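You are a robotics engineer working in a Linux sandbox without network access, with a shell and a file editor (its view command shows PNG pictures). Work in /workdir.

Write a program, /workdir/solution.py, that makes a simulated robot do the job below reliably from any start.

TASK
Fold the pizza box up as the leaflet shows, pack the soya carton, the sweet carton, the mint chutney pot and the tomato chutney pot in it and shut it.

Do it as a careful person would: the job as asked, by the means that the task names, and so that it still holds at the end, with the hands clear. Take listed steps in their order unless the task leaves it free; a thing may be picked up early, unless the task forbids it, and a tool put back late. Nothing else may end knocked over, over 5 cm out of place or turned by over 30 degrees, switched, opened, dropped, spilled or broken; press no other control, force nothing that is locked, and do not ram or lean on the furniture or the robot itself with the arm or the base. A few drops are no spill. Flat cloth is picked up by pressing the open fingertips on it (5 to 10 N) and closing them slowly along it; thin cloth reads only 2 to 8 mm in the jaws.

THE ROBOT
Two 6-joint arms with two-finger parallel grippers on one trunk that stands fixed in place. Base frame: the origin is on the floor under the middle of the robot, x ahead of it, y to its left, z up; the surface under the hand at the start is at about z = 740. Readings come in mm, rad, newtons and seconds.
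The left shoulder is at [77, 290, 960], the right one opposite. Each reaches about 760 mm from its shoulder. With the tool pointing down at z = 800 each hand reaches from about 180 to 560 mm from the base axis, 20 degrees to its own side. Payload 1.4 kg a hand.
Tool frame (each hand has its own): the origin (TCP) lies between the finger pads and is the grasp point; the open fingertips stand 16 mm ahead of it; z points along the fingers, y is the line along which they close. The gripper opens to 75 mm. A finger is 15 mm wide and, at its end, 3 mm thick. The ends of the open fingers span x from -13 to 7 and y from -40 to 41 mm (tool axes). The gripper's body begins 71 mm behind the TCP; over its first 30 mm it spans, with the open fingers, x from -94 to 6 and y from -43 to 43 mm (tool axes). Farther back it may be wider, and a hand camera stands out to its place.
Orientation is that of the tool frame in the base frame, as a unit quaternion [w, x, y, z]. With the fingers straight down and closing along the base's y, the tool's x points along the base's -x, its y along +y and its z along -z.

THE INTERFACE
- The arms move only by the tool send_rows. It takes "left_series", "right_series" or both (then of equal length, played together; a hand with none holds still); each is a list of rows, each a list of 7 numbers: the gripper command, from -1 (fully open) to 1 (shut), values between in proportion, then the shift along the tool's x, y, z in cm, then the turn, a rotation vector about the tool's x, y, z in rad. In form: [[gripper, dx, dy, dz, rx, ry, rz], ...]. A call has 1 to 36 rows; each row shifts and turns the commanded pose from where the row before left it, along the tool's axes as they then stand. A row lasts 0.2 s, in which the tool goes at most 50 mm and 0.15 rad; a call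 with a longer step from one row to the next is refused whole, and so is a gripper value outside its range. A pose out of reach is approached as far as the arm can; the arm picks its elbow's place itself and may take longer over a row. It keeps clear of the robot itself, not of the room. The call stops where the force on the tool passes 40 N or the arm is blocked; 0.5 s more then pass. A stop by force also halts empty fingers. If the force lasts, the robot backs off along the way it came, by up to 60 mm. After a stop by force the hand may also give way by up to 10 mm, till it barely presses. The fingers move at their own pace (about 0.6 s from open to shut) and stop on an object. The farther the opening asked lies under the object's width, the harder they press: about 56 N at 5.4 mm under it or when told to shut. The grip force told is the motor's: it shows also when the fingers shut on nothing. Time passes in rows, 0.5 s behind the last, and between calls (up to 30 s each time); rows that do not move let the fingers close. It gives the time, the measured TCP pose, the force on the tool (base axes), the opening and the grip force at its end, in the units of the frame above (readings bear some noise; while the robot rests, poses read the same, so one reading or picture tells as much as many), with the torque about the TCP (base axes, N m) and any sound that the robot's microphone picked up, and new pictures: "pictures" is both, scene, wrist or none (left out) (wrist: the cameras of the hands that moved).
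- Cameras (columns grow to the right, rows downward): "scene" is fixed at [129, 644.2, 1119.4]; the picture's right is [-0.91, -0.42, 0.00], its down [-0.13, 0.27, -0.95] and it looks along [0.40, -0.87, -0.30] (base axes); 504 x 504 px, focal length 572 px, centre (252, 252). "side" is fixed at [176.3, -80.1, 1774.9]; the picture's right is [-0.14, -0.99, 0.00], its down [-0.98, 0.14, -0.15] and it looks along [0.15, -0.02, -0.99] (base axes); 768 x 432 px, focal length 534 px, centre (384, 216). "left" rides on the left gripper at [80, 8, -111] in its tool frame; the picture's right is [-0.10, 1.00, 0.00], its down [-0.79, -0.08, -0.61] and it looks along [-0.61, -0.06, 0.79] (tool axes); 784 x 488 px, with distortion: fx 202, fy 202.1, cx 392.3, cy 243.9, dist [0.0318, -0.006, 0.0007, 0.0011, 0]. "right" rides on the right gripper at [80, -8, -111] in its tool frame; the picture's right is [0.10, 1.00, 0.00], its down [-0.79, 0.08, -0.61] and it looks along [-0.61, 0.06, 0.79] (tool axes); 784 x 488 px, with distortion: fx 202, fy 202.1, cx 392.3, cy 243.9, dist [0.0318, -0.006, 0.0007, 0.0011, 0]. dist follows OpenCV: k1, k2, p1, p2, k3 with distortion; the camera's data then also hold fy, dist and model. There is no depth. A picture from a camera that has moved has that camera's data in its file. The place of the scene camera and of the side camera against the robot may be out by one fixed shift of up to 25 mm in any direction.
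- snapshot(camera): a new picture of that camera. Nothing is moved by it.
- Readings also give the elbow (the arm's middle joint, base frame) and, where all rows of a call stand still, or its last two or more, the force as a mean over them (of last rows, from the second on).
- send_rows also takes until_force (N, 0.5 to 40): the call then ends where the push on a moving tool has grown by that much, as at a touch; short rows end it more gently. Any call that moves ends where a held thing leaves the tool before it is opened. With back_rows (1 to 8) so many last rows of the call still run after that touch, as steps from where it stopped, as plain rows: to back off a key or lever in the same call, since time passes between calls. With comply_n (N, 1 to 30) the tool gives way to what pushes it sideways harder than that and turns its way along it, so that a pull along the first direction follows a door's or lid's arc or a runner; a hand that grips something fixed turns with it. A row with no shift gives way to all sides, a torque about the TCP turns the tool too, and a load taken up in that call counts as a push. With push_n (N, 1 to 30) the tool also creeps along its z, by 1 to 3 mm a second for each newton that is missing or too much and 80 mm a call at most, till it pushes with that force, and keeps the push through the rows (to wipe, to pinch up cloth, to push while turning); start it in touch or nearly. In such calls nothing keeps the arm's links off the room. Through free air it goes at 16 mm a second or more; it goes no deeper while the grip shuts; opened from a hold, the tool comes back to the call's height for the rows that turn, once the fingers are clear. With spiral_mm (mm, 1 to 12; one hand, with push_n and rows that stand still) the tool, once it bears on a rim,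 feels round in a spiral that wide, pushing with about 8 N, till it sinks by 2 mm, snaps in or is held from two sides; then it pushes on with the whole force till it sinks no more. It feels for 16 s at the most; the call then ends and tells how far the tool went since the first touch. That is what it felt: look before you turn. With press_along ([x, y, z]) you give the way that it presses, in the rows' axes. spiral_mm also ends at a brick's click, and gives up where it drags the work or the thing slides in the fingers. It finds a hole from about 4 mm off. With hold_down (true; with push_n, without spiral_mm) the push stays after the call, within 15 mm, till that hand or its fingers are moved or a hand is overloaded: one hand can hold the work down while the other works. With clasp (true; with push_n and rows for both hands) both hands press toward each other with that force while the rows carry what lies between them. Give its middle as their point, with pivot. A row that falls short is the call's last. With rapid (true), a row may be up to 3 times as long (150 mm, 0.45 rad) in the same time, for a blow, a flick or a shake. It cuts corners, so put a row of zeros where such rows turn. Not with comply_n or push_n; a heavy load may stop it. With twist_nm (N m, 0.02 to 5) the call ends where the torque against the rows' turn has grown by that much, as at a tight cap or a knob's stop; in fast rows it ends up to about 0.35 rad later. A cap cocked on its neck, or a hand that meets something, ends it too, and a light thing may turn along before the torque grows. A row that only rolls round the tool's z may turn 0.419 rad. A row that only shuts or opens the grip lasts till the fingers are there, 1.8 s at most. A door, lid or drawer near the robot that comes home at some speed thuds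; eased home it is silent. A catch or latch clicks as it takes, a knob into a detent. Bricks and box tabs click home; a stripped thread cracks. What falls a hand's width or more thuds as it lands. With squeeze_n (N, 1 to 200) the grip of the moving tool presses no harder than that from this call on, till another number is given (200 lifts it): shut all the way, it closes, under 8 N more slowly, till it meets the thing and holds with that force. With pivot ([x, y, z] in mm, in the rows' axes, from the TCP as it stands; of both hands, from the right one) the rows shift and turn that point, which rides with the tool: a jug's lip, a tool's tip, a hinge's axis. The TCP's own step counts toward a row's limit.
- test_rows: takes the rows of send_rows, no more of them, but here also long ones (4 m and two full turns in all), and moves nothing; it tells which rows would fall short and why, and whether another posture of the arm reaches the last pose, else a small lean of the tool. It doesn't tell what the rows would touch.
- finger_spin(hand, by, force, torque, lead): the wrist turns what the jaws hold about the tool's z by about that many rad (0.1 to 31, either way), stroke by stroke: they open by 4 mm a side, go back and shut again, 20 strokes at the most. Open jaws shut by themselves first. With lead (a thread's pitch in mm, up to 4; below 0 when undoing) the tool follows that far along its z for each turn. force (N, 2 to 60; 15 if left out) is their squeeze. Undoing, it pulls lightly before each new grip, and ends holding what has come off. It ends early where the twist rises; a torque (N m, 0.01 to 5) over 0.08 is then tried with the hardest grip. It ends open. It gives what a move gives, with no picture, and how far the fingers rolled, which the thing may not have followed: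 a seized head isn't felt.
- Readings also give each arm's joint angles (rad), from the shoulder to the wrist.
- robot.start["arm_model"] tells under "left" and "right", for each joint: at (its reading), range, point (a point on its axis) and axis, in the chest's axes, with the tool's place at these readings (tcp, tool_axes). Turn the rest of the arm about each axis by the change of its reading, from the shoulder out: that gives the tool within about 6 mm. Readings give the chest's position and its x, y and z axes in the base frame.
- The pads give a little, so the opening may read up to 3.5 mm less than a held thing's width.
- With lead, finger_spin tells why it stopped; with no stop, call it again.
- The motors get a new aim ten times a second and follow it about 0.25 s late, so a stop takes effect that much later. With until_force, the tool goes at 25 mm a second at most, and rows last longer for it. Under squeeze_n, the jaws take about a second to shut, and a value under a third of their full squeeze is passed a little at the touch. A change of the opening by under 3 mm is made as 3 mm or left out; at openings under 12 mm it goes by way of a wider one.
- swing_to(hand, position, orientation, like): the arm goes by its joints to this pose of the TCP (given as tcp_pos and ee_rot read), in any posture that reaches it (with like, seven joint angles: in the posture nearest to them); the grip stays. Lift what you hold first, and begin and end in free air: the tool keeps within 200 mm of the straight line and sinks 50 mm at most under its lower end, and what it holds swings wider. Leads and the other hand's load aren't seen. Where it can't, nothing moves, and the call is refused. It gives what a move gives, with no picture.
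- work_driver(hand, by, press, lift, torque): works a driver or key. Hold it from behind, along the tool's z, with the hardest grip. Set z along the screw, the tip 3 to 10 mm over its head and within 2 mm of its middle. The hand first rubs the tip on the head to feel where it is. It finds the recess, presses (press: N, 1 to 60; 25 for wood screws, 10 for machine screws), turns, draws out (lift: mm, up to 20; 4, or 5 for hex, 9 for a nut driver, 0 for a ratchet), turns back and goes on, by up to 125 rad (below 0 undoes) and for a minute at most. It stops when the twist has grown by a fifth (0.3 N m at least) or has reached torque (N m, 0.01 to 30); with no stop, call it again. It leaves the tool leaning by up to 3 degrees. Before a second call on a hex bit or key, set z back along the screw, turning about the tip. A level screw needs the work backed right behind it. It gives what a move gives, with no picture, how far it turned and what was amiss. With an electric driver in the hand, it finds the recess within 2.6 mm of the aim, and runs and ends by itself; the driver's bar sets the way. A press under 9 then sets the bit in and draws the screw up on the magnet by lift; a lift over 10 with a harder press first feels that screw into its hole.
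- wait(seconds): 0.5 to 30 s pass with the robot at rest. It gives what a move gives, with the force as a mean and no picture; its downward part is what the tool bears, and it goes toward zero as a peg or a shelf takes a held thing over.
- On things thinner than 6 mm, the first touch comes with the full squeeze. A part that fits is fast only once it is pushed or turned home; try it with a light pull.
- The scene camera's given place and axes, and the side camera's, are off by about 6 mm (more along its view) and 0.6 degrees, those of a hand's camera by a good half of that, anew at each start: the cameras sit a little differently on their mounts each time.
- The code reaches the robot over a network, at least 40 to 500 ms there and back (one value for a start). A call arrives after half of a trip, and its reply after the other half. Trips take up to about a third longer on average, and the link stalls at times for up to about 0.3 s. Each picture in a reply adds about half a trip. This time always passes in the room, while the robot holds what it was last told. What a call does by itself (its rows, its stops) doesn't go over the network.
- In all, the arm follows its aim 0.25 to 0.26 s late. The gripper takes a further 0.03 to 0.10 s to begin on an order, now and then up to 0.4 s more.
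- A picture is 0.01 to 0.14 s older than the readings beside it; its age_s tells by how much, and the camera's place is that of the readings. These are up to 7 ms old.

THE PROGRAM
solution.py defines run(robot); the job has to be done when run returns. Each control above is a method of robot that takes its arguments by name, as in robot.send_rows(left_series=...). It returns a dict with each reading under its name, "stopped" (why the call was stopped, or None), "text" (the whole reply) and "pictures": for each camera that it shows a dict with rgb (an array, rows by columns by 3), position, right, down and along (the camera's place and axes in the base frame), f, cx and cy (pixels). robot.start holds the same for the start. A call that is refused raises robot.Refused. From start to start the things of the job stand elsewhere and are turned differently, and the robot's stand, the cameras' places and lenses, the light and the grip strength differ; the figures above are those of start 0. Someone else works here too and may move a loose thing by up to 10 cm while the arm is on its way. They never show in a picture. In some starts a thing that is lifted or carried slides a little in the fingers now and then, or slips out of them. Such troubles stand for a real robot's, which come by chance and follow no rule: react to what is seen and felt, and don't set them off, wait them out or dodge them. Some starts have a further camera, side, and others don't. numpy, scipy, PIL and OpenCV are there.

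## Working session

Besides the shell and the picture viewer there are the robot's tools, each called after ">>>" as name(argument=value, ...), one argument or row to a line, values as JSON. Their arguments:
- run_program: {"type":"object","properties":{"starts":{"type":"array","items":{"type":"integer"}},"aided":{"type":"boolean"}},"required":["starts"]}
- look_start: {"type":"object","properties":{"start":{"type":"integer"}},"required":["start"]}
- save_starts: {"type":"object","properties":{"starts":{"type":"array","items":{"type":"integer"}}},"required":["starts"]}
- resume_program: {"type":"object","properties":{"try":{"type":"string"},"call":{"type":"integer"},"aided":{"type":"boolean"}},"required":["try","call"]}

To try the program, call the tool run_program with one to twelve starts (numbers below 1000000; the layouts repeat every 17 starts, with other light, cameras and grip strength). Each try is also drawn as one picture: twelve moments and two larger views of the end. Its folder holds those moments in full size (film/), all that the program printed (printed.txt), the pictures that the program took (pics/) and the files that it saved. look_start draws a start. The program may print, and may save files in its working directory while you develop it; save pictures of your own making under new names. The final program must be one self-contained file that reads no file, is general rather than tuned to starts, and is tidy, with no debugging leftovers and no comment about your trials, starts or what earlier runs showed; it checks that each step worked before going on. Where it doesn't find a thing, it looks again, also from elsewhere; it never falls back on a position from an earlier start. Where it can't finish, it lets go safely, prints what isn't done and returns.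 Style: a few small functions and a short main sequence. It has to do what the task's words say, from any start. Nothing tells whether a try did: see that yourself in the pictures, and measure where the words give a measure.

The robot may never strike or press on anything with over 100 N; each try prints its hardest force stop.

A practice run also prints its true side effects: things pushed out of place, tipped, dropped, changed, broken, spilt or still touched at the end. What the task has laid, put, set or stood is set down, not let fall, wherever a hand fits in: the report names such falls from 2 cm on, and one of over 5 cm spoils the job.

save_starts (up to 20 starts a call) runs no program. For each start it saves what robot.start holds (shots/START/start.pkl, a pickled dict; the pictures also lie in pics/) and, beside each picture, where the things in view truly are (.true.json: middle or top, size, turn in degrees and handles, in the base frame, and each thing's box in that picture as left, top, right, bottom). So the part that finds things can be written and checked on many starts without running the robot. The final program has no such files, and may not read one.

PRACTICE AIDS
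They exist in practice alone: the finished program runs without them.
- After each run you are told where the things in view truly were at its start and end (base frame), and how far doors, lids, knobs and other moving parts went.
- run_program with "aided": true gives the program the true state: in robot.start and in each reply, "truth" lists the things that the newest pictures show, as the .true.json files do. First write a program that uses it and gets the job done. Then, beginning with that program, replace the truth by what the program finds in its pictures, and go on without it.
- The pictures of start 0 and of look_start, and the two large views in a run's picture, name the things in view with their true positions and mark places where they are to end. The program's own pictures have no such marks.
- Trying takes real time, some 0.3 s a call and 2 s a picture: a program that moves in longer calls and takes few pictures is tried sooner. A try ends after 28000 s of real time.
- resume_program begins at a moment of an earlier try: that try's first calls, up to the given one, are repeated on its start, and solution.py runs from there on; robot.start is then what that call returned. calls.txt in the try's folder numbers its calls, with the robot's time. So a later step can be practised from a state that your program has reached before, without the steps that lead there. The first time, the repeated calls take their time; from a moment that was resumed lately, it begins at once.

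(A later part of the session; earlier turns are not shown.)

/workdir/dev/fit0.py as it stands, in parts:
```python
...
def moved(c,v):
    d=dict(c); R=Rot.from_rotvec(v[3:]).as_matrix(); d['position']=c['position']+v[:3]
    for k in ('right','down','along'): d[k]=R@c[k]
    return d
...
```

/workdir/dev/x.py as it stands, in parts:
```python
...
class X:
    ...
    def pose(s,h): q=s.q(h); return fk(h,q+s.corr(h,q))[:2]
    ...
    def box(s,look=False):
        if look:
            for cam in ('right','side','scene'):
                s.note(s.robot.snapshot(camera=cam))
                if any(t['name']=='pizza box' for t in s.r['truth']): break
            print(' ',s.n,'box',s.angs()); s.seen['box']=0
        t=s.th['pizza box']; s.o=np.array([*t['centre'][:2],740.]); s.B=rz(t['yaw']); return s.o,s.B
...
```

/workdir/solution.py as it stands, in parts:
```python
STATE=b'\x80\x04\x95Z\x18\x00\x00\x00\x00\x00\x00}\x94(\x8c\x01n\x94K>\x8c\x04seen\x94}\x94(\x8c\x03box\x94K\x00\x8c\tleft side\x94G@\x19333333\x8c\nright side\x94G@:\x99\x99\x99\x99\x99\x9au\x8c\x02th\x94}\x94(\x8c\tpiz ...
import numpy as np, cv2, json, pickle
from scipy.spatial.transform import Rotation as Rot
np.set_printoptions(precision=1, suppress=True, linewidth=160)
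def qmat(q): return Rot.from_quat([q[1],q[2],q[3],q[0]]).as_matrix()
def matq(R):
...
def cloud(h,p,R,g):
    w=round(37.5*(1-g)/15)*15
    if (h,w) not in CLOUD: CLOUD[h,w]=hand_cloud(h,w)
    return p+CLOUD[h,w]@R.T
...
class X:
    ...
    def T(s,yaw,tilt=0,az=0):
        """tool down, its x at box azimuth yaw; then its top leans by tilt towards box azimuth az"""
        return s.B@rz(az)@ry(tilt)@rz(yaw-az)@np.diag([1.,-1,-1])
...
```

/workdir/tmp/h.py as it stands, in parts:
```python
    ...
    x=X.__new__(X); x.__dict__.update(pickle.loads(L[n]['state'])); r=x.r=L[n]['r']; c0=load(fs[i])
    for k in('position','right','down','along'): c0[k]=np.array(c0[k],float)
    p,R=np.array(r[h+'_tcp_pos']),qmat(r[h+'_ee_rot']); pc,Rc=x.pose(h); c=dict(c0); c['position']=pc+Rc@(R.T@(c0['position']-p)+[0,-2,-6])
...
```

View /workdir/tmp/a.png

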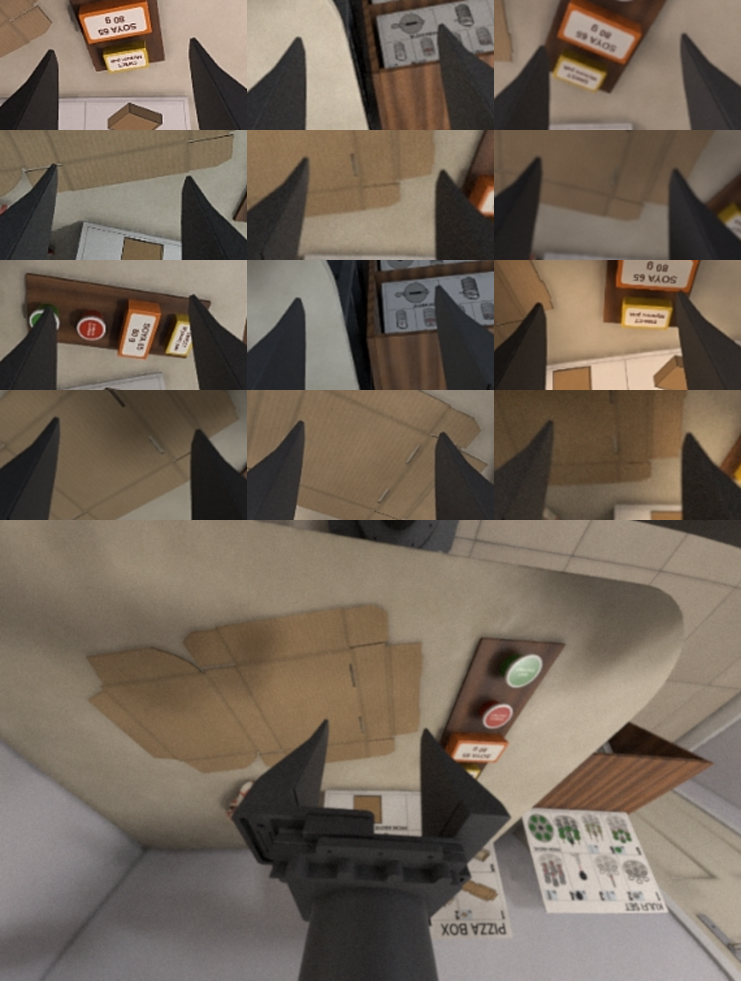

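```bash
cd /workdir; mkdir -p src; cat > src/a_base.py <<'E'
"""Folds the pizza box as its leaflet shows, packs the two cartons and the two pots in it and shuts it.

Lengths are in mm, forces in N; angles are in degrees, except for joint angles and rotation vectors.
The box frame lies on the table under the middle of the box's floor: y points to the lid, z up.
"""
from typing import NamedTuple

import cv2
import numpy as np
from scipy.optimize import least_squares
from scipy.spatial.transform import Rotation

TABLE = 740.0
EX, EY, EZ = np.eye(3)


class Stuck(Exception):
    """A step could not be done."""


def vec(*values):
    return np.array(values, float)


def spin(rotvec):
    return cv2.Rodrigues(np.array(rotvec, float))[0]


def rotvec_of(R):
    return Rotation.from_matrix(R).as_rotvec()


def ry(degrees):
    return spin(np.radians(degrees) * EY)


def rz(degrees):
    return spin(np.radians(degrees) * EZ)


def sincos(degrees):
    return np.sin(np.radians(degrees)), np.cos(np.radians(degrees))


def wrap(degrees):
    return (degrees + 180) % 360 - 180


def heading(direction):
    return np.degrees(np.arctan2(direction[1], direction[0]))


def down(yaw, lean=0.0, toward=0.0):
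    """The tool pointing down with its x at the heading yaw, its top then leant toward a heading."""
    return rz(toward) @ ry(lean) @ rz(yaw - toward) @ np.diag([1.0, -1.0, -1.0])


# ---------------------------------------------------------------- kinematics

SIDE = {'left': 1.0, 'right': -1.0}
LIMITS = np.array([[-2.58, 3.02], [-1.53, 2.05], [0.30, 3.05], [-1.535, 1.535], [0.04, 3.10], [-2.059, 2.059]])
WRIST_TO_TCP = vec(44, 0, 166.3)
TIP = vec(0, 0, 16)


def links(hand):
    """Axis and offset of each joint, from the shoulder out."""
    s = SIDE[hand]
    return [(-s * EZ, vec(60, 300 * s, 960)), (EY, vec(20, 0, 0)), (EY, vec(0, 0, 264)),
            (EY, vec(-60, 0, 245)), (-s * EX, vec(0, 0, 74)), (EY, vec(0, 0, 0))]


def forward(hand, q, flaws=None):
    """TCP position, orientation and Jacobian at the joint angles q; flaws shift and turn each link."""
    p, R, points, axes = np.zeros(3), np.eye(3), [], []
    for i, (axis, offset) in enumerate(links(hand)):
        p = p + R @ offset
        if flaws is not None:
            p, R = p + R @ flaws[i, :3], R @ spin(flaws[i, 3:])
        points.append(p)
        axes.append(R @ axis)
        R = R @ spin(q[i] * axis)
    R = R @ spin(SIDE[hand] * np.pi / 2 * EX)
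    p = p + R @ WRIST_TO_TCP
    return p, R, np.vstack([np.cross(axes, p - np.array(points)).T, np.array(axes).T])


def inverse(hand, p, R):
    """Joint angles for a TCP pose, and the least margin to a joint's limit (negative out of reach)."""
    s, upper, lower = SIDE[hand], 264.0, 252.3
    wrist = p - R @ WRIST_TO_TCP - links(hand)[0][1]
    x, _, z = (rz(-heading(wrist)) @ R).T
    pitch = np.pi + np.arctan2(-z[0], -z[2])
    axis5 = vec(np.cos(pitch), 0, -np.sin(pitch))
    out = np.hypot(wrist[0], wrist[1]) - 20 - 74 * np.sin(pitch)
    up = wrist[2] - 74 * np.cos(pitch)
    span = np.hypot(out, up)
    bend = np.arccos(np.clip((span ** 2 - upper ** 2 - lower ** 2) / (2 * upper * lower), -1, 1))
    shoulder = np.arctan2(out, up) - np.arctan2(lower * np.sin(bend), upper + lower * np.cos(bend))
    elbow = bend + 0.2402
    q = vec(-s * np.radians(heading(wrist)), shoulder, elbow, pitch - shoulder - elbow,
            np.pi / 2 + s * np.arcsin(np.clip(z[1], -1, 1)), s * np.arctan2(np.cross(axis5, x) @ -z, axis5 @ x))
    return q, min((q - LIMITS[:, 0]).min(), (LIMITS[:, 1] - q).min(), (upper + lower - span) / 20)


def reading(reply, hand):
    """The TCP pose as the motors tell it."""
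    w, x, y, z = reply[hand + '_ee_rot']
    return vec(*reply[hand + '_tcp_pos']), Rotation.from_quat([x, y, z, w]).as_matrix()


E
cat > src/b_box.py <<'E'
# ---------------------------------------------------------------- the blank

HALF_CARD = 1.5


class Panel(NamedTuple):
    """A panel of the flat blank: its crease lies `at` mm along the direction `out`, which leads away from its parent."""
    parent: str
    out: np.ndarray
    at: float
    outline: np.ndarray


def blank_panels():
    """The panels by name, parents first; + and - tell the side of the box's x axis."""
    def whole(*half):
        return vec(*half, *[(-x, y) for x, y in reversed(half)])

    panels = {
        'floor': Panel('', EX, 0, whole((86.5, -91.5), (86.5, 91.5))),
        'front': Panel('floor', -EY, 91.5, whole((86.5, -141.6), (86.5, -91.5))),
        'top': Panel('front', -EY, 141.6, whole((84, -148.3), (84, -141.6))),
        'inner': Panel('top', -EY, 148.3, whole((30, -196), (32, -199), (63, -199), (65, -196), (80.5, -196), (84, -148.3))),
        'back': Panel('floor', EY, 91.5, whole((86.5, 91.5), (86.5, 141.2))),
        'lid': Panel('back', EY, 141.2, whole((82, 141.2), (82, 314.7))),
        'flap': Panel('lid', EY, 314.7, whole((76.5, 314.7), (64.5, 356)))}
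    ear = vec((89, 88.2), (134.8, 88.2), (134.8, 126), (124.5, 146.5), (89, 146.5))
    wing = vec((82, 147), (84, 147), (105, 160), (114, 172), (117, 178), (122.6, 191), (123.8, 196), (123.8, 291), (86, 306), (82, 306))
    for s, mark in ((1, '+'), (-1, '-')):
        panels['side' + mark] = Panel('floor', s * EX, 86.5, vec((86.5, -88.2), (136.5, -88.2), (136.5, 88.2), (86.5, 88.2)) * (s, 1))
        panels['front ear' + mark] = Panel('side' + mark, -EY, 88.2, ear * (s, -1))
        panels['back ear' + mark] = Panel('side' + mark, EY, 88.2, ear * (s, 1))
        panels['wing' + mark] = Panel('lid', s * EX, 82, wing * (s, 1))
    return panels


def blank_map():
    """The number of the panel at each square mm of the flat blank, counted from 1."""
    labels = np.zeros((800, 800), np.uint8)
    for number, panel in enumerate(PANELS.values(), 1):
        cv2.fillPoly(labels, [np.round(panel.outline + 400).astype(np.int32)], number)
    return labels


def edge_samples(outline, spacing=5.0):
    """Points along an outline and the outward normals there."""
    points, normals = [], []
    hand = np.sign(cv2.contourArea(outline.astype(np.float32), True))
    for a, b in zip(outline, np.roll(outline, -1, 0)):
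        length = np.linalg.norm(b - a)
        tx, ty = (b - a) / length
        for along in np.arange(3, length - 2.9, spacing):
            points.append((a[0] + along * tx, a[1] + along * ty, 0))
            normals.append((hand * ty, -hand * tx, 0))
    return vec(*points), vec(*normals)


PANELS = blank_panels()
CREASES = list(PANELS)[1:]
BLANK_MAP = blank_map()
EDGES = [edge_samples(panel.outline) for panel in PANELS.values()]
EDGE_POINT, EDGE_NORMAL = (np.vstack(part) for part in zip(*EDGES))
EDGE_PANEL = np.concatenate([[i] * len(points) for i, (points, _) in enumerate(EDGES)])


def panel_frames(angles):
    """For each panel the rotation and shift that take the flat blank into the box frame, at these crease angles."""
    frames = {'floor': (np.eye(3), HALF_CARD * EZ)}
    for name, angle in zip(CREASES, angles):
        parent, out, at, _ = PANELS[name]
        R, t = frames[parent]
        fold = spin(np.radians(angle) * vec(out[1], -out[0], 0))
        frames[name] = R @ fold, t + R @ (at * out - fold @ (at * out))
    return tuple(np.array(part) for part in zip(*frames.values()))


def hits_box(angles, eye, points):
    """Which of the rays from the eye through the points meet the box."""
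    hit = np.zeros(len(points), bool)
    for number, (R, t) in enumerate(zip(*panel_frames(angles)), 1):
        start, rays = (eye - t) @ R, (points - eye) @ R
        far = -start[2] / (rays[:, 2] + 1e-9)
        x, y = np.clip(start[:2] + far[:, None] * rays[:, :2] + 400.5, 0, 799).astype(int).T
        hit |= (far > 0) & (BLANK_MAP[y, x] == number)
    return hit


def silhouette(angles, eye):
    """The edge samples that show against the background: index, offset to the card's face, place and outward direction."""
    R, t = (part[EDGE_PANEL] for part in panel_frames(angles))
    points, normals = np.einsum('nij,nj->ni', R, EDGE_POINT) + t, np.einsum('nij,nj->ni', R, EDGE_NORMAL)
    outward = np.cross(np.cross(R[:, :, 2], normals), points - eye)
    outward *= (np.sign(np.sum(outward * normals, 1)) / np.linalg.norm(outward, axis=1))[:, None]
    face = HALF_CARD * np.sign(np.sum(outward * R[:, :, 2], 1))
    points = points + face[:, None] * R[:, :, 2]
    seen = np.flatnonzero(~hits_box(angles, eye, points + 2 * outward) & ~hits_box(angles, eye, points + 5 * outward))
    return seen, face[seen], points[seen], outward[seen]


def edge_places(angles, index, face):
    R, t = (part[EDGE_PANEL[index]] for part in panel_frames(angles))
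    return np.einsum('nij,nj->ni', R, EDGE_POINT[index] + face[:, None] * EZ) + t


E
cat > src/c_vision.py <<'E'
# ---------------------------------------------------------------- pictures

CARD_OVER_TABLE = 0.26      # how much the card's log(red / blue) lies above the table's


def project(picture, pose, points):
    """Pixels of points, seen by a camera at pose = (position, axes); nan for what lies out of its sight."""
    x, y, z = np.moveaxis((points - pose[0]) @ pose[1], -1, 0)
    z = np.where(z > 0.39 * np.hypot(x, y), z, np.nan)
    x, y = x / z, y / z
    k1, k2, p1, p2, k3 = picture.get('dist', np.zeros(5))
    r2 = x * x + y * y
    k = 1 + r2 * (k1 + r2 * (k2 + r2 * k3))
    x, y = x * k + 2 * p1 * x * y + p2 * (r2 + 2 * x * x), y * k + p1 * (r2 + 2 * y * y) + 2 * p2 * x * y
    return np.stack([picture['f'] * x + picture['cx'], picture.get('fy', picture['f']) * y + picture['cy']], -1) - 0.5


def colours_at(picture, pixels):
    """Smoothed colours at a grid of pixels; black outside the picture."""
    if 'smooth' not in picture:
        picture['smooth'] = cv2.GaussianBlur(picture['rgb'].astype(np.float32), (0, 0), 0.7)
    return cv2.remap(picture['smooth'], np.nan_to_num(pixels, nan=-9).astype(np.float32), None, cv2.INTER_LINEAR)


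def brownness(colours):
    return np.log((colours[..., 0] + 4) / (colours[..., 2] + 4))


def table_grid(x0, x1, y0, y1, step, z):
    x, y = np.meshgrid(np.arange(x0, x1, step), np.arange(y0, y1, step))
    return np.dstack([x, y, np.full(x.shape, z)]).astype(float)


def find_edges(picture, pixels, normals, reach, limit):
    """For each pixel, how far along its normal the card ends and the table begins; nan where no such edge is near."""
    steps = np.arange(-reach - 4, reach + 4.1, 0.5)
    colours = colours_at(picture, pixels[:, None] + steps[None, :, None] * normals[:, None])
    brown, green = brownness(colours), colours[..., 1]
    inside, outside = np.s_[:, 3:-13], np.s_[:, 13:-3]
    fits = (brown[inside] > limit) & (brown[outside] < limit) & (brown[outside] > limit - 0.3) & (green.min(1, keepdims=True) > 1) \
        & (green[outside] > 0.75 * green[inside]) & (green[inside] > 0.3 * green[outside])
    drop = np.where(fits, brown[inside] - brown[outside], 0)
    best = (np.minimum(drop, 0.3) * (1 - 0.3 * np.abs(steps[8:-8]) / reach)).argmax(1)
    rows, near = np.arange(len(best))[:, None], best[:, None] + np.arange(3, 14)
    window = colours[rows, near]
    slope = np.einsum('nkc,nc->nk', window[:, 2:] - window[:, :-2], window[:, -1] - window[:, 0]).clip(1e-3) ** 2
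    return np.where(drop[rows[:, 0], best] > 0.14, np.sum(slope * steps[near[:, 1:-1]], 1) / slope.sum(1), np.nan)


def nudged(pose, change):
    return pose[0] + change[:3], spin(change[3:6]) @ pose[1]


def match_box(picture, pose, spread, angles, doubts, limit):
    """Fits the camera's pose (box frame, with covariance spread) and the crease angles to the box's outline.

    Returns the changes to both, their covariance and the share of each panel's outline that was found.
    """
    size = 6 + len(angles)
    root = np.zeros((size, size))
    root[:6, :6], root[6:, 6:] = np.linalg.cholesky(spread), np.diag(doubts)
    state = np.zeros(size)
    for reach in (20, 12, 7, 4, 3):
        change = root @ state
        now = nudged(pose, change)
        index, face, points, outward = silhouette(angles + change[6:], now[0])
        pixels = project(picture, now, points)
        along = project(picture, now, points + np.cross(outward, points - now[0]) / 300) - pixels
        normals = along[:, ::-1] * (1, -1) / np.linalg.norm(along, axis=1, keepdims=True)
        normals *= np.sign(np.sum(normals * (project(picture, now, points + outward) - pixels), 1))[:, None]
        edges = find_edges(picture, pixels, normals, reach, limit)
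        found = np.isfinite(edges)
        targets = (pixels + edges[:, None] * normals)[found]

        def misses(trial):
            change = root @ trial
            seen = project(picture, nudged(pose, change), edge_places(angles + change[6:], index[found], face[found]))
            return np.nan_to_num(np.sum((seen - targets) * normals[found], 1))

        def costs(trial):
            scale, miss = max(0.6, reach / 6), misses(trial)
            return np.concatenate([np.sign(miss) * np.sqrt(np.log1p((miss / scale) ** 2)), trial])

        fit = least_squares(costs, state, max_nfev=15)
        state = fit.x
    good = index[found][np.abs(misses(state)) < 1.2]
    support = {name: int(np.sum(EDGE_PANEL[good] == i)) for i, name in enumerate(PANELS)}
    return root @ state, root @ np.linalg.inv(fit.jac.T @ fit.jac) @ root.T, support


def fingertip_pixel(grey, guess):
    """The apex of the dark finger near a pixel: the middle of its topmost row that is four pixels wide."""
    zoom, (left, top) = 4, np.round(guess - 16).astype(int)
    patch = cv2.resize(grey[top:top + 40, left:left + 32], None, fx=zoom, fy=zoom, interpolation=cv2.INTER_LINEAR)
    dark = patch < (np.percentile(patch, 3) + np.percentile(patch, 70)) / 2
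    row = max(np.flatnonzero(dark.sum(1) < 4 * zoom), default=0)
    return vec(left, top) + (vec(np.flatnonzero(dark[row]).mean() if dark[row].any() else np.nan, row) + 0.5) / zoom - 0.5


E
cat > src/d_world.py <<'E'
# ---------------------------------------------------------------- what is known

APEX = vec(7, 39.5, 14)     # the tool point at which fingertip_pixel finds an open finger
SLOTS = {'left': np.s_[3:45], 'right': np.s_[45:87], 'scene': np.s_[87:93], 'side': np.s_[93:99]}


class World:
    """A Kalman filter over the box's place and the flaws of both arms and all cameras, with the crease angles beside it."""

    def __init__(self):
        self.state, sigma = np.zeros(99), np.ones(99)
        for hand in SIDE:
            flaws = [np.r_[[2.0] * 3, 0.005 + 0.04 * np.abs(axis)] for axis, _ in links(hand)] + [vec(4, 4, 4, 0.008, 0.008, 0.008)]
            flaws[0][:3] = 5
            sigma[SLOTS[hand]] = np.ravel(flaws)
        sigma[SLOTS['scene']] = sigma[SLOTS['side']] = vec(15, 15, 15, 0.012, 0.012, 0.012)
        self.spread = np.diag(sigma ** 2)
        self.angles, self.doubts = np.zeros(len(CREASES)), np.full(len(CREASES), 0.05)
        self.limits, self.support = {}, {}

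    @property
    def origin(self):
        return vec(self.state[0], self.state[1], TABLE)

    @property
    def axes(self):
        return rz(self.state[2])

    def angle(self, crease):
        return self.angles[CREASES.index(crease)]

    def expect(self, crease, angle, doubt):
        self.angles[CREASES.index(crease)], self.doubts[CREASES.index(crease)] = angle, doubt

    def loosen(self, shift=8.0, turn=3.0):
        """The box may have moved."""
        self.spread[:3], self.spread[:, :3] = 0, 0
        self.spread[:3, :3] = np.diag([shift, shift, turn]) ** 2

    def tool(self, hand, q, slack, state=None):
        """The true TCP pose at the joint readings q; slack tells to which side the shoulder's play was last taken up."""
        flaws = (self.state if state is None else state)[SLOTS[hand]].reshape(7, 6)
        weight = 8.6 * np.sin(q[1]) + 5.3 * np.sin(q[1] + q[2] - 0.24) + 1.5 * np.sin(q[1:4].sum())
        return forward(hand, q + vec(-0.0033 * slack, 0.0013 * (weight - 9), 0, 0, 0, 0), flaws)[:2]

    def camera(self, picture, state=None):
        """The true pose of the camera that took a picture."""
        flaw = (self.state if state is None else state)[SLOTS[picture['camera']]][-6:]
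        position, axes = nudged(picture['mount'], flaw)
        if picture['camera'] not in SIDE:
            return position, axes
        p, R = self.tool(picture['camera'], picture['joints'], picture['slack'], state)
        return p + R @ position, R @ axes

    def camera_at_box(self, picture, state):
        position, axes = self.camera(picture, state)
        back = rz(-state[2])
        return back @ (position - vec(state[0], state[1], TABLE)), back @ axes

    def slopes(self, measure, camera):
        """The Jacobian of a measure of the state that depends on the box and one camera."""
        value = measure(self.state)
        H = np.zeros((len(value), len(self.state)))
        for i in np.r_[0:3, SLOTS[camera]]:
            H[:, i] = (measure(self.state + 1e-4 * (np.arange(len(self.state)) == i)) - value) / 1e-4
        return H

    def learn_fingertips(self, pictures):
        """Ties a hand's camera to its open fingertips, from pictures with different backgrounds."""
        first = pictures[0]
        grey = np.max([cv2.GaussianBlur(picture['rgb'].astype(np.float32).mean(2), (0, 0), 0.5) for picture in pictures], 0)

        def apexes(state):
            return project(first, nudged(first['mount'], state[SLOTS[first['camera']]][-6:]), APEX * vec((1, 1, 1), (1, -1, 1))).ravel()

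        miss = np.ravel([fingertip_pixel(grey, guess) for guess in apexes(self.state).reshape(2, 2)]) - apexes(self.state)
        if np.all(np.abs(miss) < 14):
            H = self.slopes(apexes, first['camera'])
            gain = self.spread @ H.T @ np.linalg.inv(H @ self.spread @ H.T + 0.4 ** 2 * np.eye(4))
            self.state, self.spread = self.state + gain @ miss, self.spread - gain @ H @ self.spread

    def card_limit(self, picture):
        """The brownness that parts card from table in this camera's pictures."""
        if picture['camera'] not in self.limits:
            colours = colours_at(picture, project(picture, self.camera(picture), table_grid(220, 560, -560, 400, 4, TABLE)))
            lit = colours[..., 1] > 0.6 * np.percentile(colours[..., 1], 80)
            counts, bins = np.histogram(brownness(colours[lit]), np.arange(-0.3, 1.0, 0.02))
            counts = np.convolve(counts, [1, 2, 3, 2, 1], 'same')
            gap = round(CARD_OVER_TABLE / 0.02)
            self.limits[picture['camera']] = bins[np.argmax(counts[:-gap] * np.sqrt(counts[gap:]))] + 0.01 + CARD_OVER_TABLE / 2
        return self.limits[picture['camera']]

    def search(self, picture, turns):
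        """Puts the box where its shape best covers the card in a picture, trying these turns of it."""
        step, (eye, axes) = 4, self.camera(picture)
        grid = table_grid(-240, 1040, -880, 680, step, TABLE)
        colours = colours_at(picture, project(picture, (eye, axes), grid))
        above = brownness(colours) - self.card_limit(picture)
        lit = colours[..., 1] > 0.45 * np.percentile(colours[..., 1][colours[..., 1] > 0], 80)
        votes = (lit * np.where((above > 0) & (above < 0.3), 1, -1)).astype(np.float32)
        patch, best = table_grid(-400, 400, -400, 400, step, 0), (-np.inf,)
        eye_at_box = (eye - self.origin) @ self.axes
        shape = hits_box(self.angles, eye_at_box, patch.reshape(-1, 3)).reshape(patch.shape[:2]).astype(np.float32)
        shape = 1.5 * shape - 0.5 * cv2.dilate(shape, np.ones((11, 11)))
        for yaw in self.state[2] + turns:
            turned = cv2.warpAffine(shape, cv2.getRotationMatrix2D((100, 100), -yaw, 1), shape.shape)
            _, score, _, (column, row) = cv2.minMaxLoc(cv2.matchTemplate(votes, turned, cv2.TM_CCORR))
            best = max(best, (score, *grid[row + 100, column + 100, :2], yaw))
        self.state[:3] = best[1:]
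        self.loosen(25, 6)

    def see(self, picture, least=40):
        """Updates everything from the box's outline in a picture, if enough of that is found; tells whether it was."""
        def away_from(pose):
            def measure(state):
                position, axes = self.camera_at_box(picture, state)
                return np.r_[position - pose[0], rotvec_of(axes @ pose[1].T)]
            return measure

        noise = np.diag(vec(0.6, 0.6, 0.6, 0.002, 0.002, 0.002) ** 2)
        guess = self.camera_at_box(picture, self.state)
        H = self.slopes(away_from(guess), picture['camera'])
        before = H @ self.spread @ H.T + noise
        change, after, self.support = match_box(picture, guess, before, self.angles, self.doubts, self.card_limit(picture))
        if sum(self.support.values()) < least:
            return False
        start, measure = self.state, away_from(nudged(guess, change))
        for _ in range(3):
            H = self.slopes(measure, picture['camera'])
            gain = self.spread @ H.T @ np.linalg.inv(H @ self.spread @ H.T + noise)
            self.state = start + gain @ (H @ (self.state - start) - measure(self.state))
        settled = np.eye(len(start)) - gain @ H
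        self.spread = settled @ self.spread @ settled.T + gain @ (noise + after[:6, :6]) @ gain.T
        self.angles, self.doubts = self.angles + change[6:], np.sqrt(np.diag(after)[6:])
        return True


def labelled(picture, camera, reply, slack=0.0):
    """A picture with what World needs to know of it: its camera, that camera's mount and the arm's joints."""
    position = vec(*picture['position'])
    u, _, vt = np.linalg.svd(vec(picture['right'], picture['down'], picture['along']).T)
    if camera not in SIDE:
        return dict(picture, camera=camera, mount=(position, u @ vt))
    p, R = reading(reply, camera)
    return dict(picture, camera=camera, mount=((position - p) @ R, R.T @ u @ vt), joints=inverse(camera, p, R)[0], slack=slack)


E
cat > tmp/lib.py <<'E'
import glob,json,pickle,time,sys,os
os.chdir('/workdir')
for f in sorted(glob.glob('/workdir/src/[a-z]_*.py')): exec(compile(open(f).read(),f,'exec'))
np.set_printoptions(precision=1,suppress=True,linewidth=170)
def load(p):
    c=json.load(open(p+'.json')); c['rgb']=np.ascontiguousarray(cv2.imread(p+'.png')[...,::-1]); return c
def draw(W,pic,pose=None):
    im=np.ascontiguousarray(pic['rgb'][...,::-1]); pose=pose or W.camera_at_box(pic,W.state)
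    for u in project(pic,pose,silhouette(W.angles,pose[0])[2]):
        if np.isfinite(u).all(): cv2.circle(im,tuple((u*8).round().astype(int)),5,(255,0,0),-1,cv2.LINE_AA,3)
    return im
E
cat > tmp/t1.py <<'E'
exec(open('/workdir/tmp/lib.py').read())
for run in ('runs/017_start3','runs/017_start13'):
    L=pickle.load(open(run+'/log.pkl','rb')); L=[l for l in L if 'left_tcp_pos' in l['r']]
    t=[t for l in L for t in l['r'].get('truth') or [] if t['name']=='pizza box'][0]; print(run,t['centre'],t['yaw'])
    W=World()
    for h in ('right','left'):
        P=[]
        for f in sorted(glob.glob(run+f'/pics/*_{h}.png')):
            c=load(f[:-4])
            r=min(L,key=lambda l:np.linalg.norm(reading(l['r'],h)[0]+reading(l['r'],h)[1]@[80.8,8*SIDE[h],-110.6]-c['position']))['r']
            P.append(labelled(c,h,r))
        for a,b in zip(P,P[1:]): b['slack']=np.clip((b['joints'][0]-a['joints'][0])*100,-1,1)
        if h=='right': W.search(P[0],np.arange(0,360,6.)); print('search',W.state[:3],W.limits)
        e=[]
        for i,p in enumerate(P):
            t0=time.time(); a=W.tool(h,p['joints'],p['slack']); a=(a[0]+a[1]@TIP-W.origin)@W.axes
            ok=W.see(p); b=W.tool(h,p['joints'],p['slack']); b=(b[0]+b[1]@TIP-W.origin)@W.axes
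            e.append(b-a)
            if i<8: print(i,ok,sum(W.support.values()),b-a,W.state[:3],'%.1f'%(time.time()-t0))
        print(h,'rms',np.sqrt(np.mean(np.square(e[8:]),0)),'mount',W.state[SLOTS[h]][-6:-3],np.degrees(W.state[SLOTS[h]][-3:]),'base',W.state[SLOTS[h]][:3])
        grey=np.max([cv2.GaussianBlur(p['rgb'].astype(np.float32).mean(2),(0,0),.5) for p in P[:6]],0)
        g=project(P[0],nudged(P[0]['mount'],W.state[SLOTS[h]][-6:]),APEX*vec((1,1,1),(1,-1,1))); print('apex',g.ravel(),np.ravel([fingertip_pixel(grey,u)-u for u in g]))
E
python3 tmp/t1.py
```

```text
runs/017_start3 [412.0, -172.0, 741.0] -166.0
search [ 412. -192.  192.] {'right': np.float64(0.3800000000000005)}
0 True 266 [ 1.1 17.3  4.4] [ 417.1 -173.5  191.8] 0.3
1 True 167 [ 6.6 -4.1  1.9] [ 423.1 -173.4  193.7] 0.3
2 True 138 [ 0.6 -4.3  1.2] [ 419.7 -174.4  193.5] 0.4
3 True 172 [ 1.2 -3.6 -3.9] [ 420.1 -175.7  193. ] 0.3
4 True 155 [-0.4  0.6  0.2] [ 419.6 -176.3  192.9] 0.4
5 True 204 [-0.1  0.1 -0.1] [ 419.3 -176.2  192.9] 0.4
6 True 107 [-0.4  1.3 -0.4] [ 418.7 -176.4  192.9] 0.4
7 True 159 [ 0.6 -0.3 -0.6] [ 419.6 -179.1  192.4] 0.4
right rms [0.4 0.2 0.5] mount [-0.5 -2.  -6.2] [ 0.5 -0.5  0. ] base [-0.2 -0.7 -2.8]
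apex [451.3 217.2 344.4 207.5] [-1.1  3.6 -0.   3.9]
0 True 201 [-14.5  -2.3   1.9] [ 418.1 -174.3  193.2] 0.3
1 True 133 [-5.9 -1.7  1. ] [ 417.6 -172.9  193.3] 0.3
2 True 124 [ 1.3 -1.3 -2. ] [ 418.3 -174.4  193. ] 0.3
3 True 174 [ 1.9 -0.3 -0.6] [ 419.1 -176.7  192.7] 0.6
4 True 164 [-1.9  2.4 -2.8] [ 419.1 -175.4  192.7] 0.4
5 True 212 [ 0.1  1.4 -0.4] [ 419.4 -175.3  192.5] 0.4
6 True 130 [-0.9 -0.2 -0. ] [ 419.2 -175.6  192.6] 0.3
7 True 167 [-0.4 -1.2 -1. ] [ 419.2 -175.5  192.5] 0.3
left rms [0.2 0.3 0.6] mount [-4.2 -2.6 -2.4] [-0.3 -0.   0.1] base [-0.  -2.5 -0.1]
apex [450.5 206.8 339.1 216.8] [-1.   1.6 -0.1  1.8]
runs/017_start13 [392.0, -180.0, 741.0] -172.0
search [ 400. -160.  192.] {'right': np.float64(0.4800000000000006)}
0 True 259 [-4.5 -1.2 -0.1] [ 388.8 -166.5  190.8] 0.3
1 True 160 [-8.8 -0.6  2.1] [ 385.1 -167.4  189.9] 0.3
2 True 139 [-3.2 -9.7 -0.4] [ 382.7 -170.8  188.8] 0.4
3 True 168 [ 1.1 -2.1 -0.8] [ 383.4 -173.3  188.3] 0.4
4 True 166 [-1.2 -0.7  0.2] [ 382.9 -173.9  188.4] 0.4
5 True 225 [ 0.6  0.6 -0.5] [ 383.1 -174.1  187.9] 0.6
6 True 82 [1.  0.1 0.5] [ 382.7 -172.9  188.2] 0.3
7 True 114 [-0.3  0.4 -0. ] [ 381.4 -170.5  188.6] 0.4
right rms [0.3 0.3 0.2] mount [-0.9 -1.1 -4.4] [0.5 0.1 0.1] base [ 0.7  0.6 -5.5]
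apex [450.  220.3 342.  211. ] [-0.7  2.5  0.8  2.6]
0 True 263 [ 8.9 -6.3  0.3] [ 384.7 -179.2  187.3] 0.3
1 True 140 [ 0.2 -7.2 -5.6] [ 386.3 -182.6  186.7] 0.4
2 True 119 [4.2 3.3 0.5] [ 386.5 -182.9  186.7] 0.3
3 True 125 [-2.9  2.7  0.3] [ 385.6 -180.6  186.9] 0.3
4 True 184 [ 2.9 -0.9 -1.6] [ 386.4 -183.7  186.7] 0.4
5 True 190 [ 0.8 -1.5 -0.5] [ 386.5 -184.7  186.7] 0.4
6 True 136 [0.2 0.2 0.1] [ 386.5 -184.5  186.7] 0.3
7 True 171 [-1.4  0.3 -0.2] [ 386.6 -184.8  186.6] 0.3
left rms [0.2 0.5 0.3] mount [-1.5  3.3 -1.9] [ 0.2  0.2 -0. ] base [-0.7  2.1 -1.7]
apex [443.3 212.2 333.3 221.5] [-0.3  0.9  0.4  1.1]
```

```bash
cd /workdir; cat > tmp/t2.py <<'E'
exec(open('/workdir/tmp/lib.py').read())
A={h:[] for h in SIDE}
for s in range(17):
    r=pickle.load(open(f'shots/{s}/start.pkl','rb'))
    for h in SIDE:
        p=labelled(r['pictures'][h],h,r); grey=cv2.GaussianBlur(p['rgb'].astype(np.float32).mean(2),(0,0),.5)
        g=project(p,p['mount'],APEX*vec((1,1,1),(1,-1,1))); A[h].append(np.ravel([fingertip_pixel(grey,u)-u for u in g]))
        if s<3: print(p['mount'][0],p['f'],p['cx'],p['cy'],p['dist'])
for h in SIDE:
    a=np.array(A[h]); print(h,a.T,np.nanmedian(a,0),sep='\n')
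E
python3 tmp/t2.py
```

```text
[  80.9    7.5 -110.3] 202.0 392.3 243.9 [ 0. -0.  0.  0.  0.]
[  80.7   -8.1 -110.7] 202.0 392.3 243.9 [ 0. -0.  0.  0.  0.]
[  81.     7.6 -110.9] 202.0 392.3 243.9 [ 0. -0.  0.  0.  0.]
[  82.2   -8.5 -109.5] 202.0 392.3 243.9 [ 0. -0.  0.  0.  0.]
[  80.9    7.7 -110.5] 202.0 392.3 243.9 [ 0. -0.  0.  0.  0.]
[  80.8   -8.7 -110.6] 202.0 392.3 243.9 [ 0. -0.  0.  0.  0.]
left
[[  0.6  -1.2  10.2   1.3   0.5  -2.1  -4.2  -3.9  -4.5  -1.2 -13.9  -1.   -3.2   2.6  -2.8   3.5  -2.6]
 [  4.9   2.5   2.4  -5.8   4.1   2.1   6.  -15.2   2.6  -0.3 -16.7  -3.9  -4.1  -3.4   1.   -1.1  -1.5]
 [  1.7  -1.1   8.8   1.6   2.8  11.   -6.2   5.9   nan -13.9   0.6   1.2 -14.2  -3.4   9.8  11.1   4.8]
 [  4.8   2.8   2.1  -4.9   4.4 -16.9 -16.4  14.6  -1.3  23.2   4.5  -4.1 -12.2  -1.1 -16.7  -2.6  -1.9]]
[-1.2 -0.3  1.7 -1.3]
right
[[ -2.6   3.7  -8.8   2.   -6.4  -9.   -4.1  -1.4   4.2  -1.8   0.    2.2 -10.1   1.5  -0.7  -2.8  -1.6]
 [  2.   -8.1   0.1  -2.1   1.1  -3.6  -5.9   0.5  -3.   -3.9  -3.3  -0.8  -4.7  -0.1  -6.1  -5.3  -3.3]
 [  3.9   6.4  -7.7   6.5  -4.3  -4.5  -0.    0.2   4.8  -5.1  -0.1   3.2  -6.4   4.9   1.3  -1.    2.1]
 [  2.5  -7.2   0.7  -2.2   0.4  -3.1  -5.2   1.4  -2.6  -4.8  -3.1  -0.2  -4.6  -0.8  -5.6  -3.8  -2.6]]
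[-1.6 -3.3  0.2 -2.6]
```

```bash
cd /workdir; sed -i 's/APEX = vec(7, 39.5, 14) /APEX = vec(7, 39.2, 14) /' src/d_world.py; cat > src/e_arm.py <<'E'
# ---------------------------------------------------------------- the arms

GIVE = 1 / vec(80, 80, 80, 10, 10, 10) + vec(1, 1, 1.7, 6, 6, 6) / 1000     # rad per N m, of each joint
STICKING = vec(6, 12, 13, 8, 7, 7) / 1000                                   # rad by which each joint trails its command
OPEN = 75.0
NO_FORCE = np.zeros(3)


class Aim(NamedTuple):
    """A true TCP pose, the jaws' opening (None keeps it) and the force to exert at the tool point `at`; base frame."""
    p: np.ndarray
    R: np.ndarray
    jaws: float = None
    force: np.ndarray = NO_FORCE
    at: np.ndarray = TIP


def tip_at(point, R, jaws=None):
    return Aim(vec(*point) - R @ TIP, R, jaws)


class Arm:
    """Moves one soft arm to true poses: it allows for the arm's flaws, its friction and its give under a load."""

    def __init__(self, job, hand):
        self.job, self.world, self.hand = job, job.world, hand
        self.lag = np.array([-STICKING, STICKING])
        self.slack, self.jaws, self.force = np.zeros(6), OPEN, NO_FORCE
        self.meant, self.command = self.joints, None

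    @property
    def joints(self):
        return inverse(self.hand, *reading(self.job.reply, self.hand))[0]

    @property
    def width(self):
        return self.job.reply[self.hand + '_gripper_width']

    @property
    def grip(self):
        return self.job.reply[self.hand + '_grip_force']

    def pose(self, q=None):
        return self.world.tool(self.hand, self.joints if q is None else q, self.slack[0])

    def point(self, on=TIP):
        """Where a point of the tool is, in the box frame."""
        p, R = self.pose()
        return (p + R @ on - self.world.origin) @ self.world.axes

    def solve(self, p, R):
        """The joint readings at a true pose, and their margin."""
        shift, turn = np.zeros(3), np.eye(3)
        for _ in range(4):
            q, margin = inverse(self.hand, p + shift, turn @ R)
            (p_read, R_read), (p_true, R_true) = forward(self.hand, q)[:2], self.pose(q)
            shift, turn = p_read - p_true, R_read @ R_true.T
        return q, margin

    def margin(self, *aims):
        return min(self.solve(aim.p, aim.R)[1] for aim in aims)

    def swing(self, aim):
        """Goes to an aim through free air, whatever was commanded before."""
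        q = self.solve(aim.p, aim.R)[0]
        self.slack = np.clip((q - self.joints) / STICKING, -1, 1)
        self.meant, self.force, self.command = q, NO_FORCE, forward(self.hand, q)[:2]
        self.job.call('swing_to', hand=self.hand, position=self.command[0].tolist(),
                      orientation=np.roll(Rotation.from_matrix(self.command[1]).as_quat(), 1).tolist(), like=np.insert(q, 2, 0).tolist())

    def rows_to(self, q, jaws, force, lever):
        """The rows that take the command on, so that the joints will read q under this force."""
        self.slack = np.clip(self.slack + 2 * (q - self.meant) / STICKING, -1, 1)
        torques = forward(self.hand, q)[2].T @ np.r_[force, np.cross(lever, force)] / 1000
        p, R, _ = forward(self.hand, q + self.lag.mean(0) + self.slack * (self.lag[1] - self.lag[0]) / 2 + GIVE * torques)
        p0, R0 = self.command
        turn = rotvec_of(R0.T @ R)
        count = int(max(np.linalg.norm(p - p0) / 49, np.linalg.norm(turn) / 0.149)) + 1
        self.meant, self.command = q, (p, R)
        return [[float(np.clip(1 - 2 * jaws / OPEN, -1, 1)), *((p - p0) @ R0 @ spin(turn * i / count) / count / 10).tolist(),
                 *(turn / count).tolist()] for i in range(count)]

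    def plan(self, aim, step, turn, by_joints):
        """The rows to an aim, in a straight line for the tool point that it names, or else by the joints."""
        (p0, R0), q0, jaws0, force0 = self.pose(self.meant), self.meant, self.jaws, self.force
        q1 = self.solve(aim.p, aim.R)[0]
        self.jaws, self.force = jaws0 if aim.jaws is None else aim.jaws, aim.force
        start, end, whole = p0 + R0 @ aim.at, aim.p + aim.R @ aim.at, rotvec_of(R0.T @ aim.R)
        count = 1 + int(max(np.linalg.norm(aim.p - p0) / step, np.linalg.norm(whole) / turn,
                            np.linalg.norm(aim.force - force0) / 2.5, by_joints * np.abs(q1 - q0).max() / turn))
        rows = []
        for share in np.arange(1, count + 1) / count:
            R = R0 @ spin(share * whole)
            q = q0 + share * (q1 - q0) if by_joints else self.solve(start + share * (end - start) - R @ aim.at, R)[0]
            rows += self.rows_to(q, jaws0 + share * (self.jaws - jaws0), force0 + share * (aim.force - force0), R @ aim.at)
            check_hands(self, q)  #dev
        return rows

    def move(self, *aims, step=35, turn=0.11, by_joints=False, free=False, rest=0, **options):
        """Moves through aims; free says that nothing is touched at the end, so that the friction can be learnt."""
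        if self.margin(*aims) < 0:
            raise Stuck(f'the {self.hand} hand cannot reach {aims[-1].p.round()}')
        before = self.joints
        rows = [row for aim in aims for row in self.plan(aim, step, turn, by_joints)]
        rows += [[rows[-1][0], 0, 0, 0, 0, 0, 0]] * rest
        pictures = options.pop('pictures', 'none')
        for first in range(0, len(rows), 36):
            reply = self.job.call('send_rows', **{self.hand + '_series': rows[first:first + 36]}, **options,
                                  pictures=pictures if first + 36 >= len(rows) else 'none')
            if reply['stopped'] or any('out of reach' in key for key in reply):
                self.swing(Aim(*self.pose()))
                raise Stuck(f'the {self.hand} hand was stopped: {reply["stopped"]}')
        if free:
            self.learn_friction(before)

    def learn_friction(self, before):
        trail = inverse(self.hand, *self.command)[0] - self.joints
        for joint, (way, moved) in enumerate(zip(self.slack, self.joints - before)):
            end = int(way > 0)
            if abs(way) > 0.95 and (way * moved > 0.003 or way * trail[joint] > way * self.lag[end, joint]):
                self.lag[end, joint] = np.clip(trail[joint], -0.04, 0.04)

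    def settle(self, aim, tolerance=1.0):
        """Creeps up on an aim in free air."""
        for _ in range(4):
            p, R = self.pose()
            if np.linalg.norm(p + R @ aim.at - aim.p - aim.R @ aim.at) < tolerance:
                break
            error = self.solve(aim.p, aim.R)[0] - self.joints
            self.slack = np.where(np.abs(error) > 0.002, np.sign(error), self.slack)
            self.move(aim, free=True)

    def travel(self, aim, height=TABLE + 130, **options):
        """Up to a height of the TCP, over to an aim and down to it."""
        way = [Aim(*self.pose(self.meant)), aim]
        lifted = [stop._replace(p=vec(*stop.p[:2], height)) for stop in way if stop.p[2] < height - 1]
        self.move(*lifted, aim, by_joints=True, free=True, turn=0.14, **options)

    def park(self):
        s = SIDE[self.hand]
        self.travel(Aim(vec(250, 400 * s, 950), down(180 + 15 * s), OPEN))

    def picture(self, aim=None, **options):
        """A picture of the hand's camera, from an aim or from where it is."""
        if aim is None:
            reply = self.job.robot.snapshot(camera=self.hand)
        else:
            self.travel(aim, rest=2, pictures='wrist', **options)
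            reply = self.job.reply
        return labelled(reply['pictures'][self.hand], self.hand, self.job.reply, self.slack[0])


class Job:
    """The robot, its last readings and what is known of the box."""

    def __init__(self, robot):
        self.robot, self.reply, self.world = robot, robot.start, World()
        self.left, self.right = Arm(self, 'left'), Arm(self, 'right')

    def call(self, control, **arguments):
        self.reply = getattr(self.robot, control)(**arguments)
        return self.reply

    def aim(self, point, R, jaws=None, force=NO_FORCE, on=TIP, at=None):
        """The aim that puts the tool point `on` at a point; point, orientation and force are given in the box frame."""
        origin, axes = self.world.origin, self.world.axes
        return Aim(origin + axes @ (vec(*point) - R @ on), axes @ R, jaws, axes @ vec(*force), on if at is None else at)


E
cat > src/f_survey.py <<'E'
# ---------------------------------------------------------------- finding the box

VIEWS = {'right': [((360, -200, 900), (180, 20, 180)), ((390, -140, 850), (115, 15, 90)), ((290, -160, 840), (135, 10, 0)),
                   ((430, -260, 840), (200, 25, 200)), ((380, -300, 850), (260, 15, 270)), ((300, -260, 830), (230, 5, 0))],
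         'left': [((330, 60, 900), (130, 20, 130)), ((380, 20, 850), (80, 25, 110)), ((270, 60, 850), (70, 12, 0)),
                  ((370, 70, 860), (120, 5, 90)), ((280, 0, 840), (170, 10, 120)), ((300, -30, 840), (210, 15, 120))]}


def locate(job, picture, turns=np.arange(-30, 31, 5.0), least=40):
    """Fits the box in a picture; where it isn't as expected, it is searched for."""
    world = job.world
    if world.see(picture, least):
        return True
    state, spread = world.state.copy(), world.spread.copy()
    world.search(picture, turns)
    if world.see(picture, least):
        return True
    world.state, world.spread = state, spread
    return False


def survey(job, arm, known=True):
    """Looks at the box from several sides, which also shows the arm's flaws."""
    pictures = [arm.picture(tip_at(point, down(*way), OPEN), height=0) for point, way in VIEWS[arm.hand]]
    job.world.learn_fingertips(pictures)
    seen = 0
    for picture in pictures:
        if not known and not seen:
            job.world.search(picture, np.arange(0, 360, 6.0))
        seen += locate(job, picture, least=80)
        D('view', sum(job.world.support.values()), job.world.state[:3], quiet=True)  #dev
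    if seen < 3:
        raise Stuck('the blank was not found')


def begin(job):
    """Takes both hands out of each other's way."""
    for arm in sorted((job.left, job.right), key=lambda arm: -SIDE[arm.hand] * arm.pose()[0][1]):
        s = SIDE[arm.hand]
        arm.swing(Aim(vec(250, 400 * s, 950), down(180 + 15 * s)))


E
cat > dev/harness.py <<'E'
import pickle
np.set_printoptions(precision=1, suppress=True, linewidth=170)
AB={'right side':'side+','left side':'side-','right front ear':'fe+','left front ear':'fe-','right back ear':'be+','left back ear':'be-','front wall':'front','wall top':'top','inner wall':'inner','back wall':'back','right lid wing':'w+','left lid wing':'w-','lid flap':'flap'}
class Spy:
    def __init__(s,robot): s.r=robot; s.start=robot.start; s.Refused=robot.Refused; s.n=0; s.T={}; s.seen={}; s.near=99; s.cps={}; s.log=[]; s.job=None; s.note(robot.start)
    def note(s,r):
        for t in r.get('truth') or []: s.T[t['name'].replace('pizza box ','')]=t
        s.log.append(dict(n=s.n,r={k:v for k,v in r.items() if k not in('pictures','text','arm_model')}))
        for k,v in r.items():
            if not (k.startswith(('left_','right_','chest','stopped')) or 'allow a turn' in k or k in('t','text','truth','pictures','arm_model','taken')): print('  ##',s.n,k,':',str(v)[:160])
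        if r.get('stopped'): print('  ## stopped',r['stopped'])
    def __getattr__(s,name):
        def f(**k):
            r=getattr(s.r,name)(**k); s.n+=1; s.note(r); return r
        return f
    def news(s):
        o=''
        for n,t in s.T.items():
            if 'now' in t and abs(s.seen.get(n,0)-t['now'])>=.8: s.seen[n]=t['now']; o+=f" {AB.get(n,n)}={t['now']:.0f}"
        b=s.T.get('pizza box')
        if b:
            v=np.r_[b['centre'][:2],b['centre'][2]-741,b['yaw']%360,b['tilt']]
            if abs(v-s.seen.get('box',0)).max()>1.3: s.seen['box']=v; o+=' box(%s)'%','.join('%.0f'%a for a in v)
        if s.near<20: o+=f' near{s.near:.0f}'
        s.near=99; return o
SPY=None
def D(*a,quiet=False):
    if not (quiet and QUIET): print(SPY.n,*[round(float(x),1) if isinstance(x,(float,np.floating)) else x for x in a],SPY.news())
QUIET=True
def check_hands(arm,q):
    o=arm.job.left if arm.hand=='right' else arm.job.right; a,b=arm.pose(q),o.pose(o.meant)
    if np.linalg.norm(a[0]-b[0])<330:
        d=cKDTree(cloud(o.hand,*b,1-o.jaws/37.5)).query(cloud(arm.hand,*a,1-arm.jaws/37.5),distance_upper_bound=60)[0].min(); SPY.near=min(SPY.near,d)
        if d<5: print(f'  ## hands {d:.0f}',arm.hand,a[0])
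def cp(name):
    j=SPY.job; SPY.cps[name]=(SPY.n,pickle.dumps(dict(n=SPY.n,T=SPY.T,seen=SPY.seen,world=j.world.__dict__,extra={k:v for k,v in j.__dict__.items() if k not in('robot','reply','world','left','right')},reply={k:v for k,v in j.reply.items() if k.startswith(('left','right'))},arms={a.hand:{k:v for k,v in a.__dict__.items() if k not in('job','world')} for a in(j.left,j.right)})))
def peek(cam='side'):
    SPY.snapshot(camera=cam); D('peek')
def run(robot):
    global SPY
    SPY=Spy(robot); st=STATE and pickle.loads(STATE)
    if st: SPY.start={**st['reply'],**robot.start}
    j=SPY.job=Job(SPY)
    if st:
        SPY.n=st['n']; SPY.T={**st['T'],**SPY.T}; SPY.seen=st['seen']; j.world.__dict__.update(st['world']); j.__dict__.update(st['extra'])
        for a in(j.left,j.right): a.__dict__.update(st['arms'][a.hand])
    try: experiment(j)
    except Exception:
        import traceback; print(traceback.format_exc()[-600:])
    D('end t=%.0f'%j.reply.get('t',0)); cp('end'); pickle.dump(SPY.cps,open('cps.pkl','wb')); pickle.dump(SPY.log,open('log.pkl','wb'))
    print('\n'*3000+' '*3000)
E
cat > mk <<'E'
#!/usr/bin/env python3
# mk exp [run checkpoint [start]]
import sys,pickle,glob,os
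os.chdir('/workdir'); st=None
if len(sys.argv)>2:
    d=glob.glob(f'runs/{int(sys.argv[2]):03d}_*'+(sys.argv[4] if len(sys.argv)>4 else ''))[0]; n,st=pickle.load(open(d+'/cps.pkl','rb'))[sys.argv[3]]; print(d[5:],n)
src=''.join(open(f).read() for f in sorted(glob.glob('src/[a-z]_*.py')))
open('solution.py','w').write(src+f'\nSTATE={st!r}\n'+''.join(open(f'dev/{n}.py').read() for n in ['coll','harness',sys.argv[1]]))
compile(open('solution.py').read(),'solution.py','exec')
E
cat > dev/x1.py <<'E'
def experiment(j):
    global QUIET; QUIET=False
    begin(j); survey(j,j.right,False); j.right.park(); survey(j,j.left); j.left.park(); cp('cal')
    for h in SIDE: print(h,j.world.state[SLOTS[h]][-6:-3])
    for a,P in ((j.right,(160,0)),(j.right,(-110,180)),(j.left,(120,-180))):
        for yaw in (0,) if P[0]>0 else (0,):
            R=down(yaw); a.travel(j.aim((*P,12),R,0)); a.settle(j.aim((*P,12),R,0)); o=[]
            for z in np.arange(9,-10,-1.5): a.move(j.aim((*P,z),R)); o.append(a.point()[2])
            D(a.hand,np.array(o))
        a.park()
E
./mk x1; python3 - <<'E'
exec(open('/workdir/tmp/lib.py').read())
for h in SIDE: print(h,[round(inverse(h,*tip_at(p,down(*w))[:2])[1],2) for p,w in VIEWS[h]],inverse(h,vec(250,400*SIDE[h],950),down(180+15*SIDE[h]))[1])
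E
```

```text
left [np.float64(0.8), np.float64(1.02), np.float64(0.44), np.float64(0.5), np.float64(0.79), np.float64(0.72)] 0.3372340242315426
right [np.float64(0.81), np.float64(0.4), np.float64(0.55), np.float64(0.98), np.float64(0.61), np.float64(0.67)] 0.3372340242315426
```

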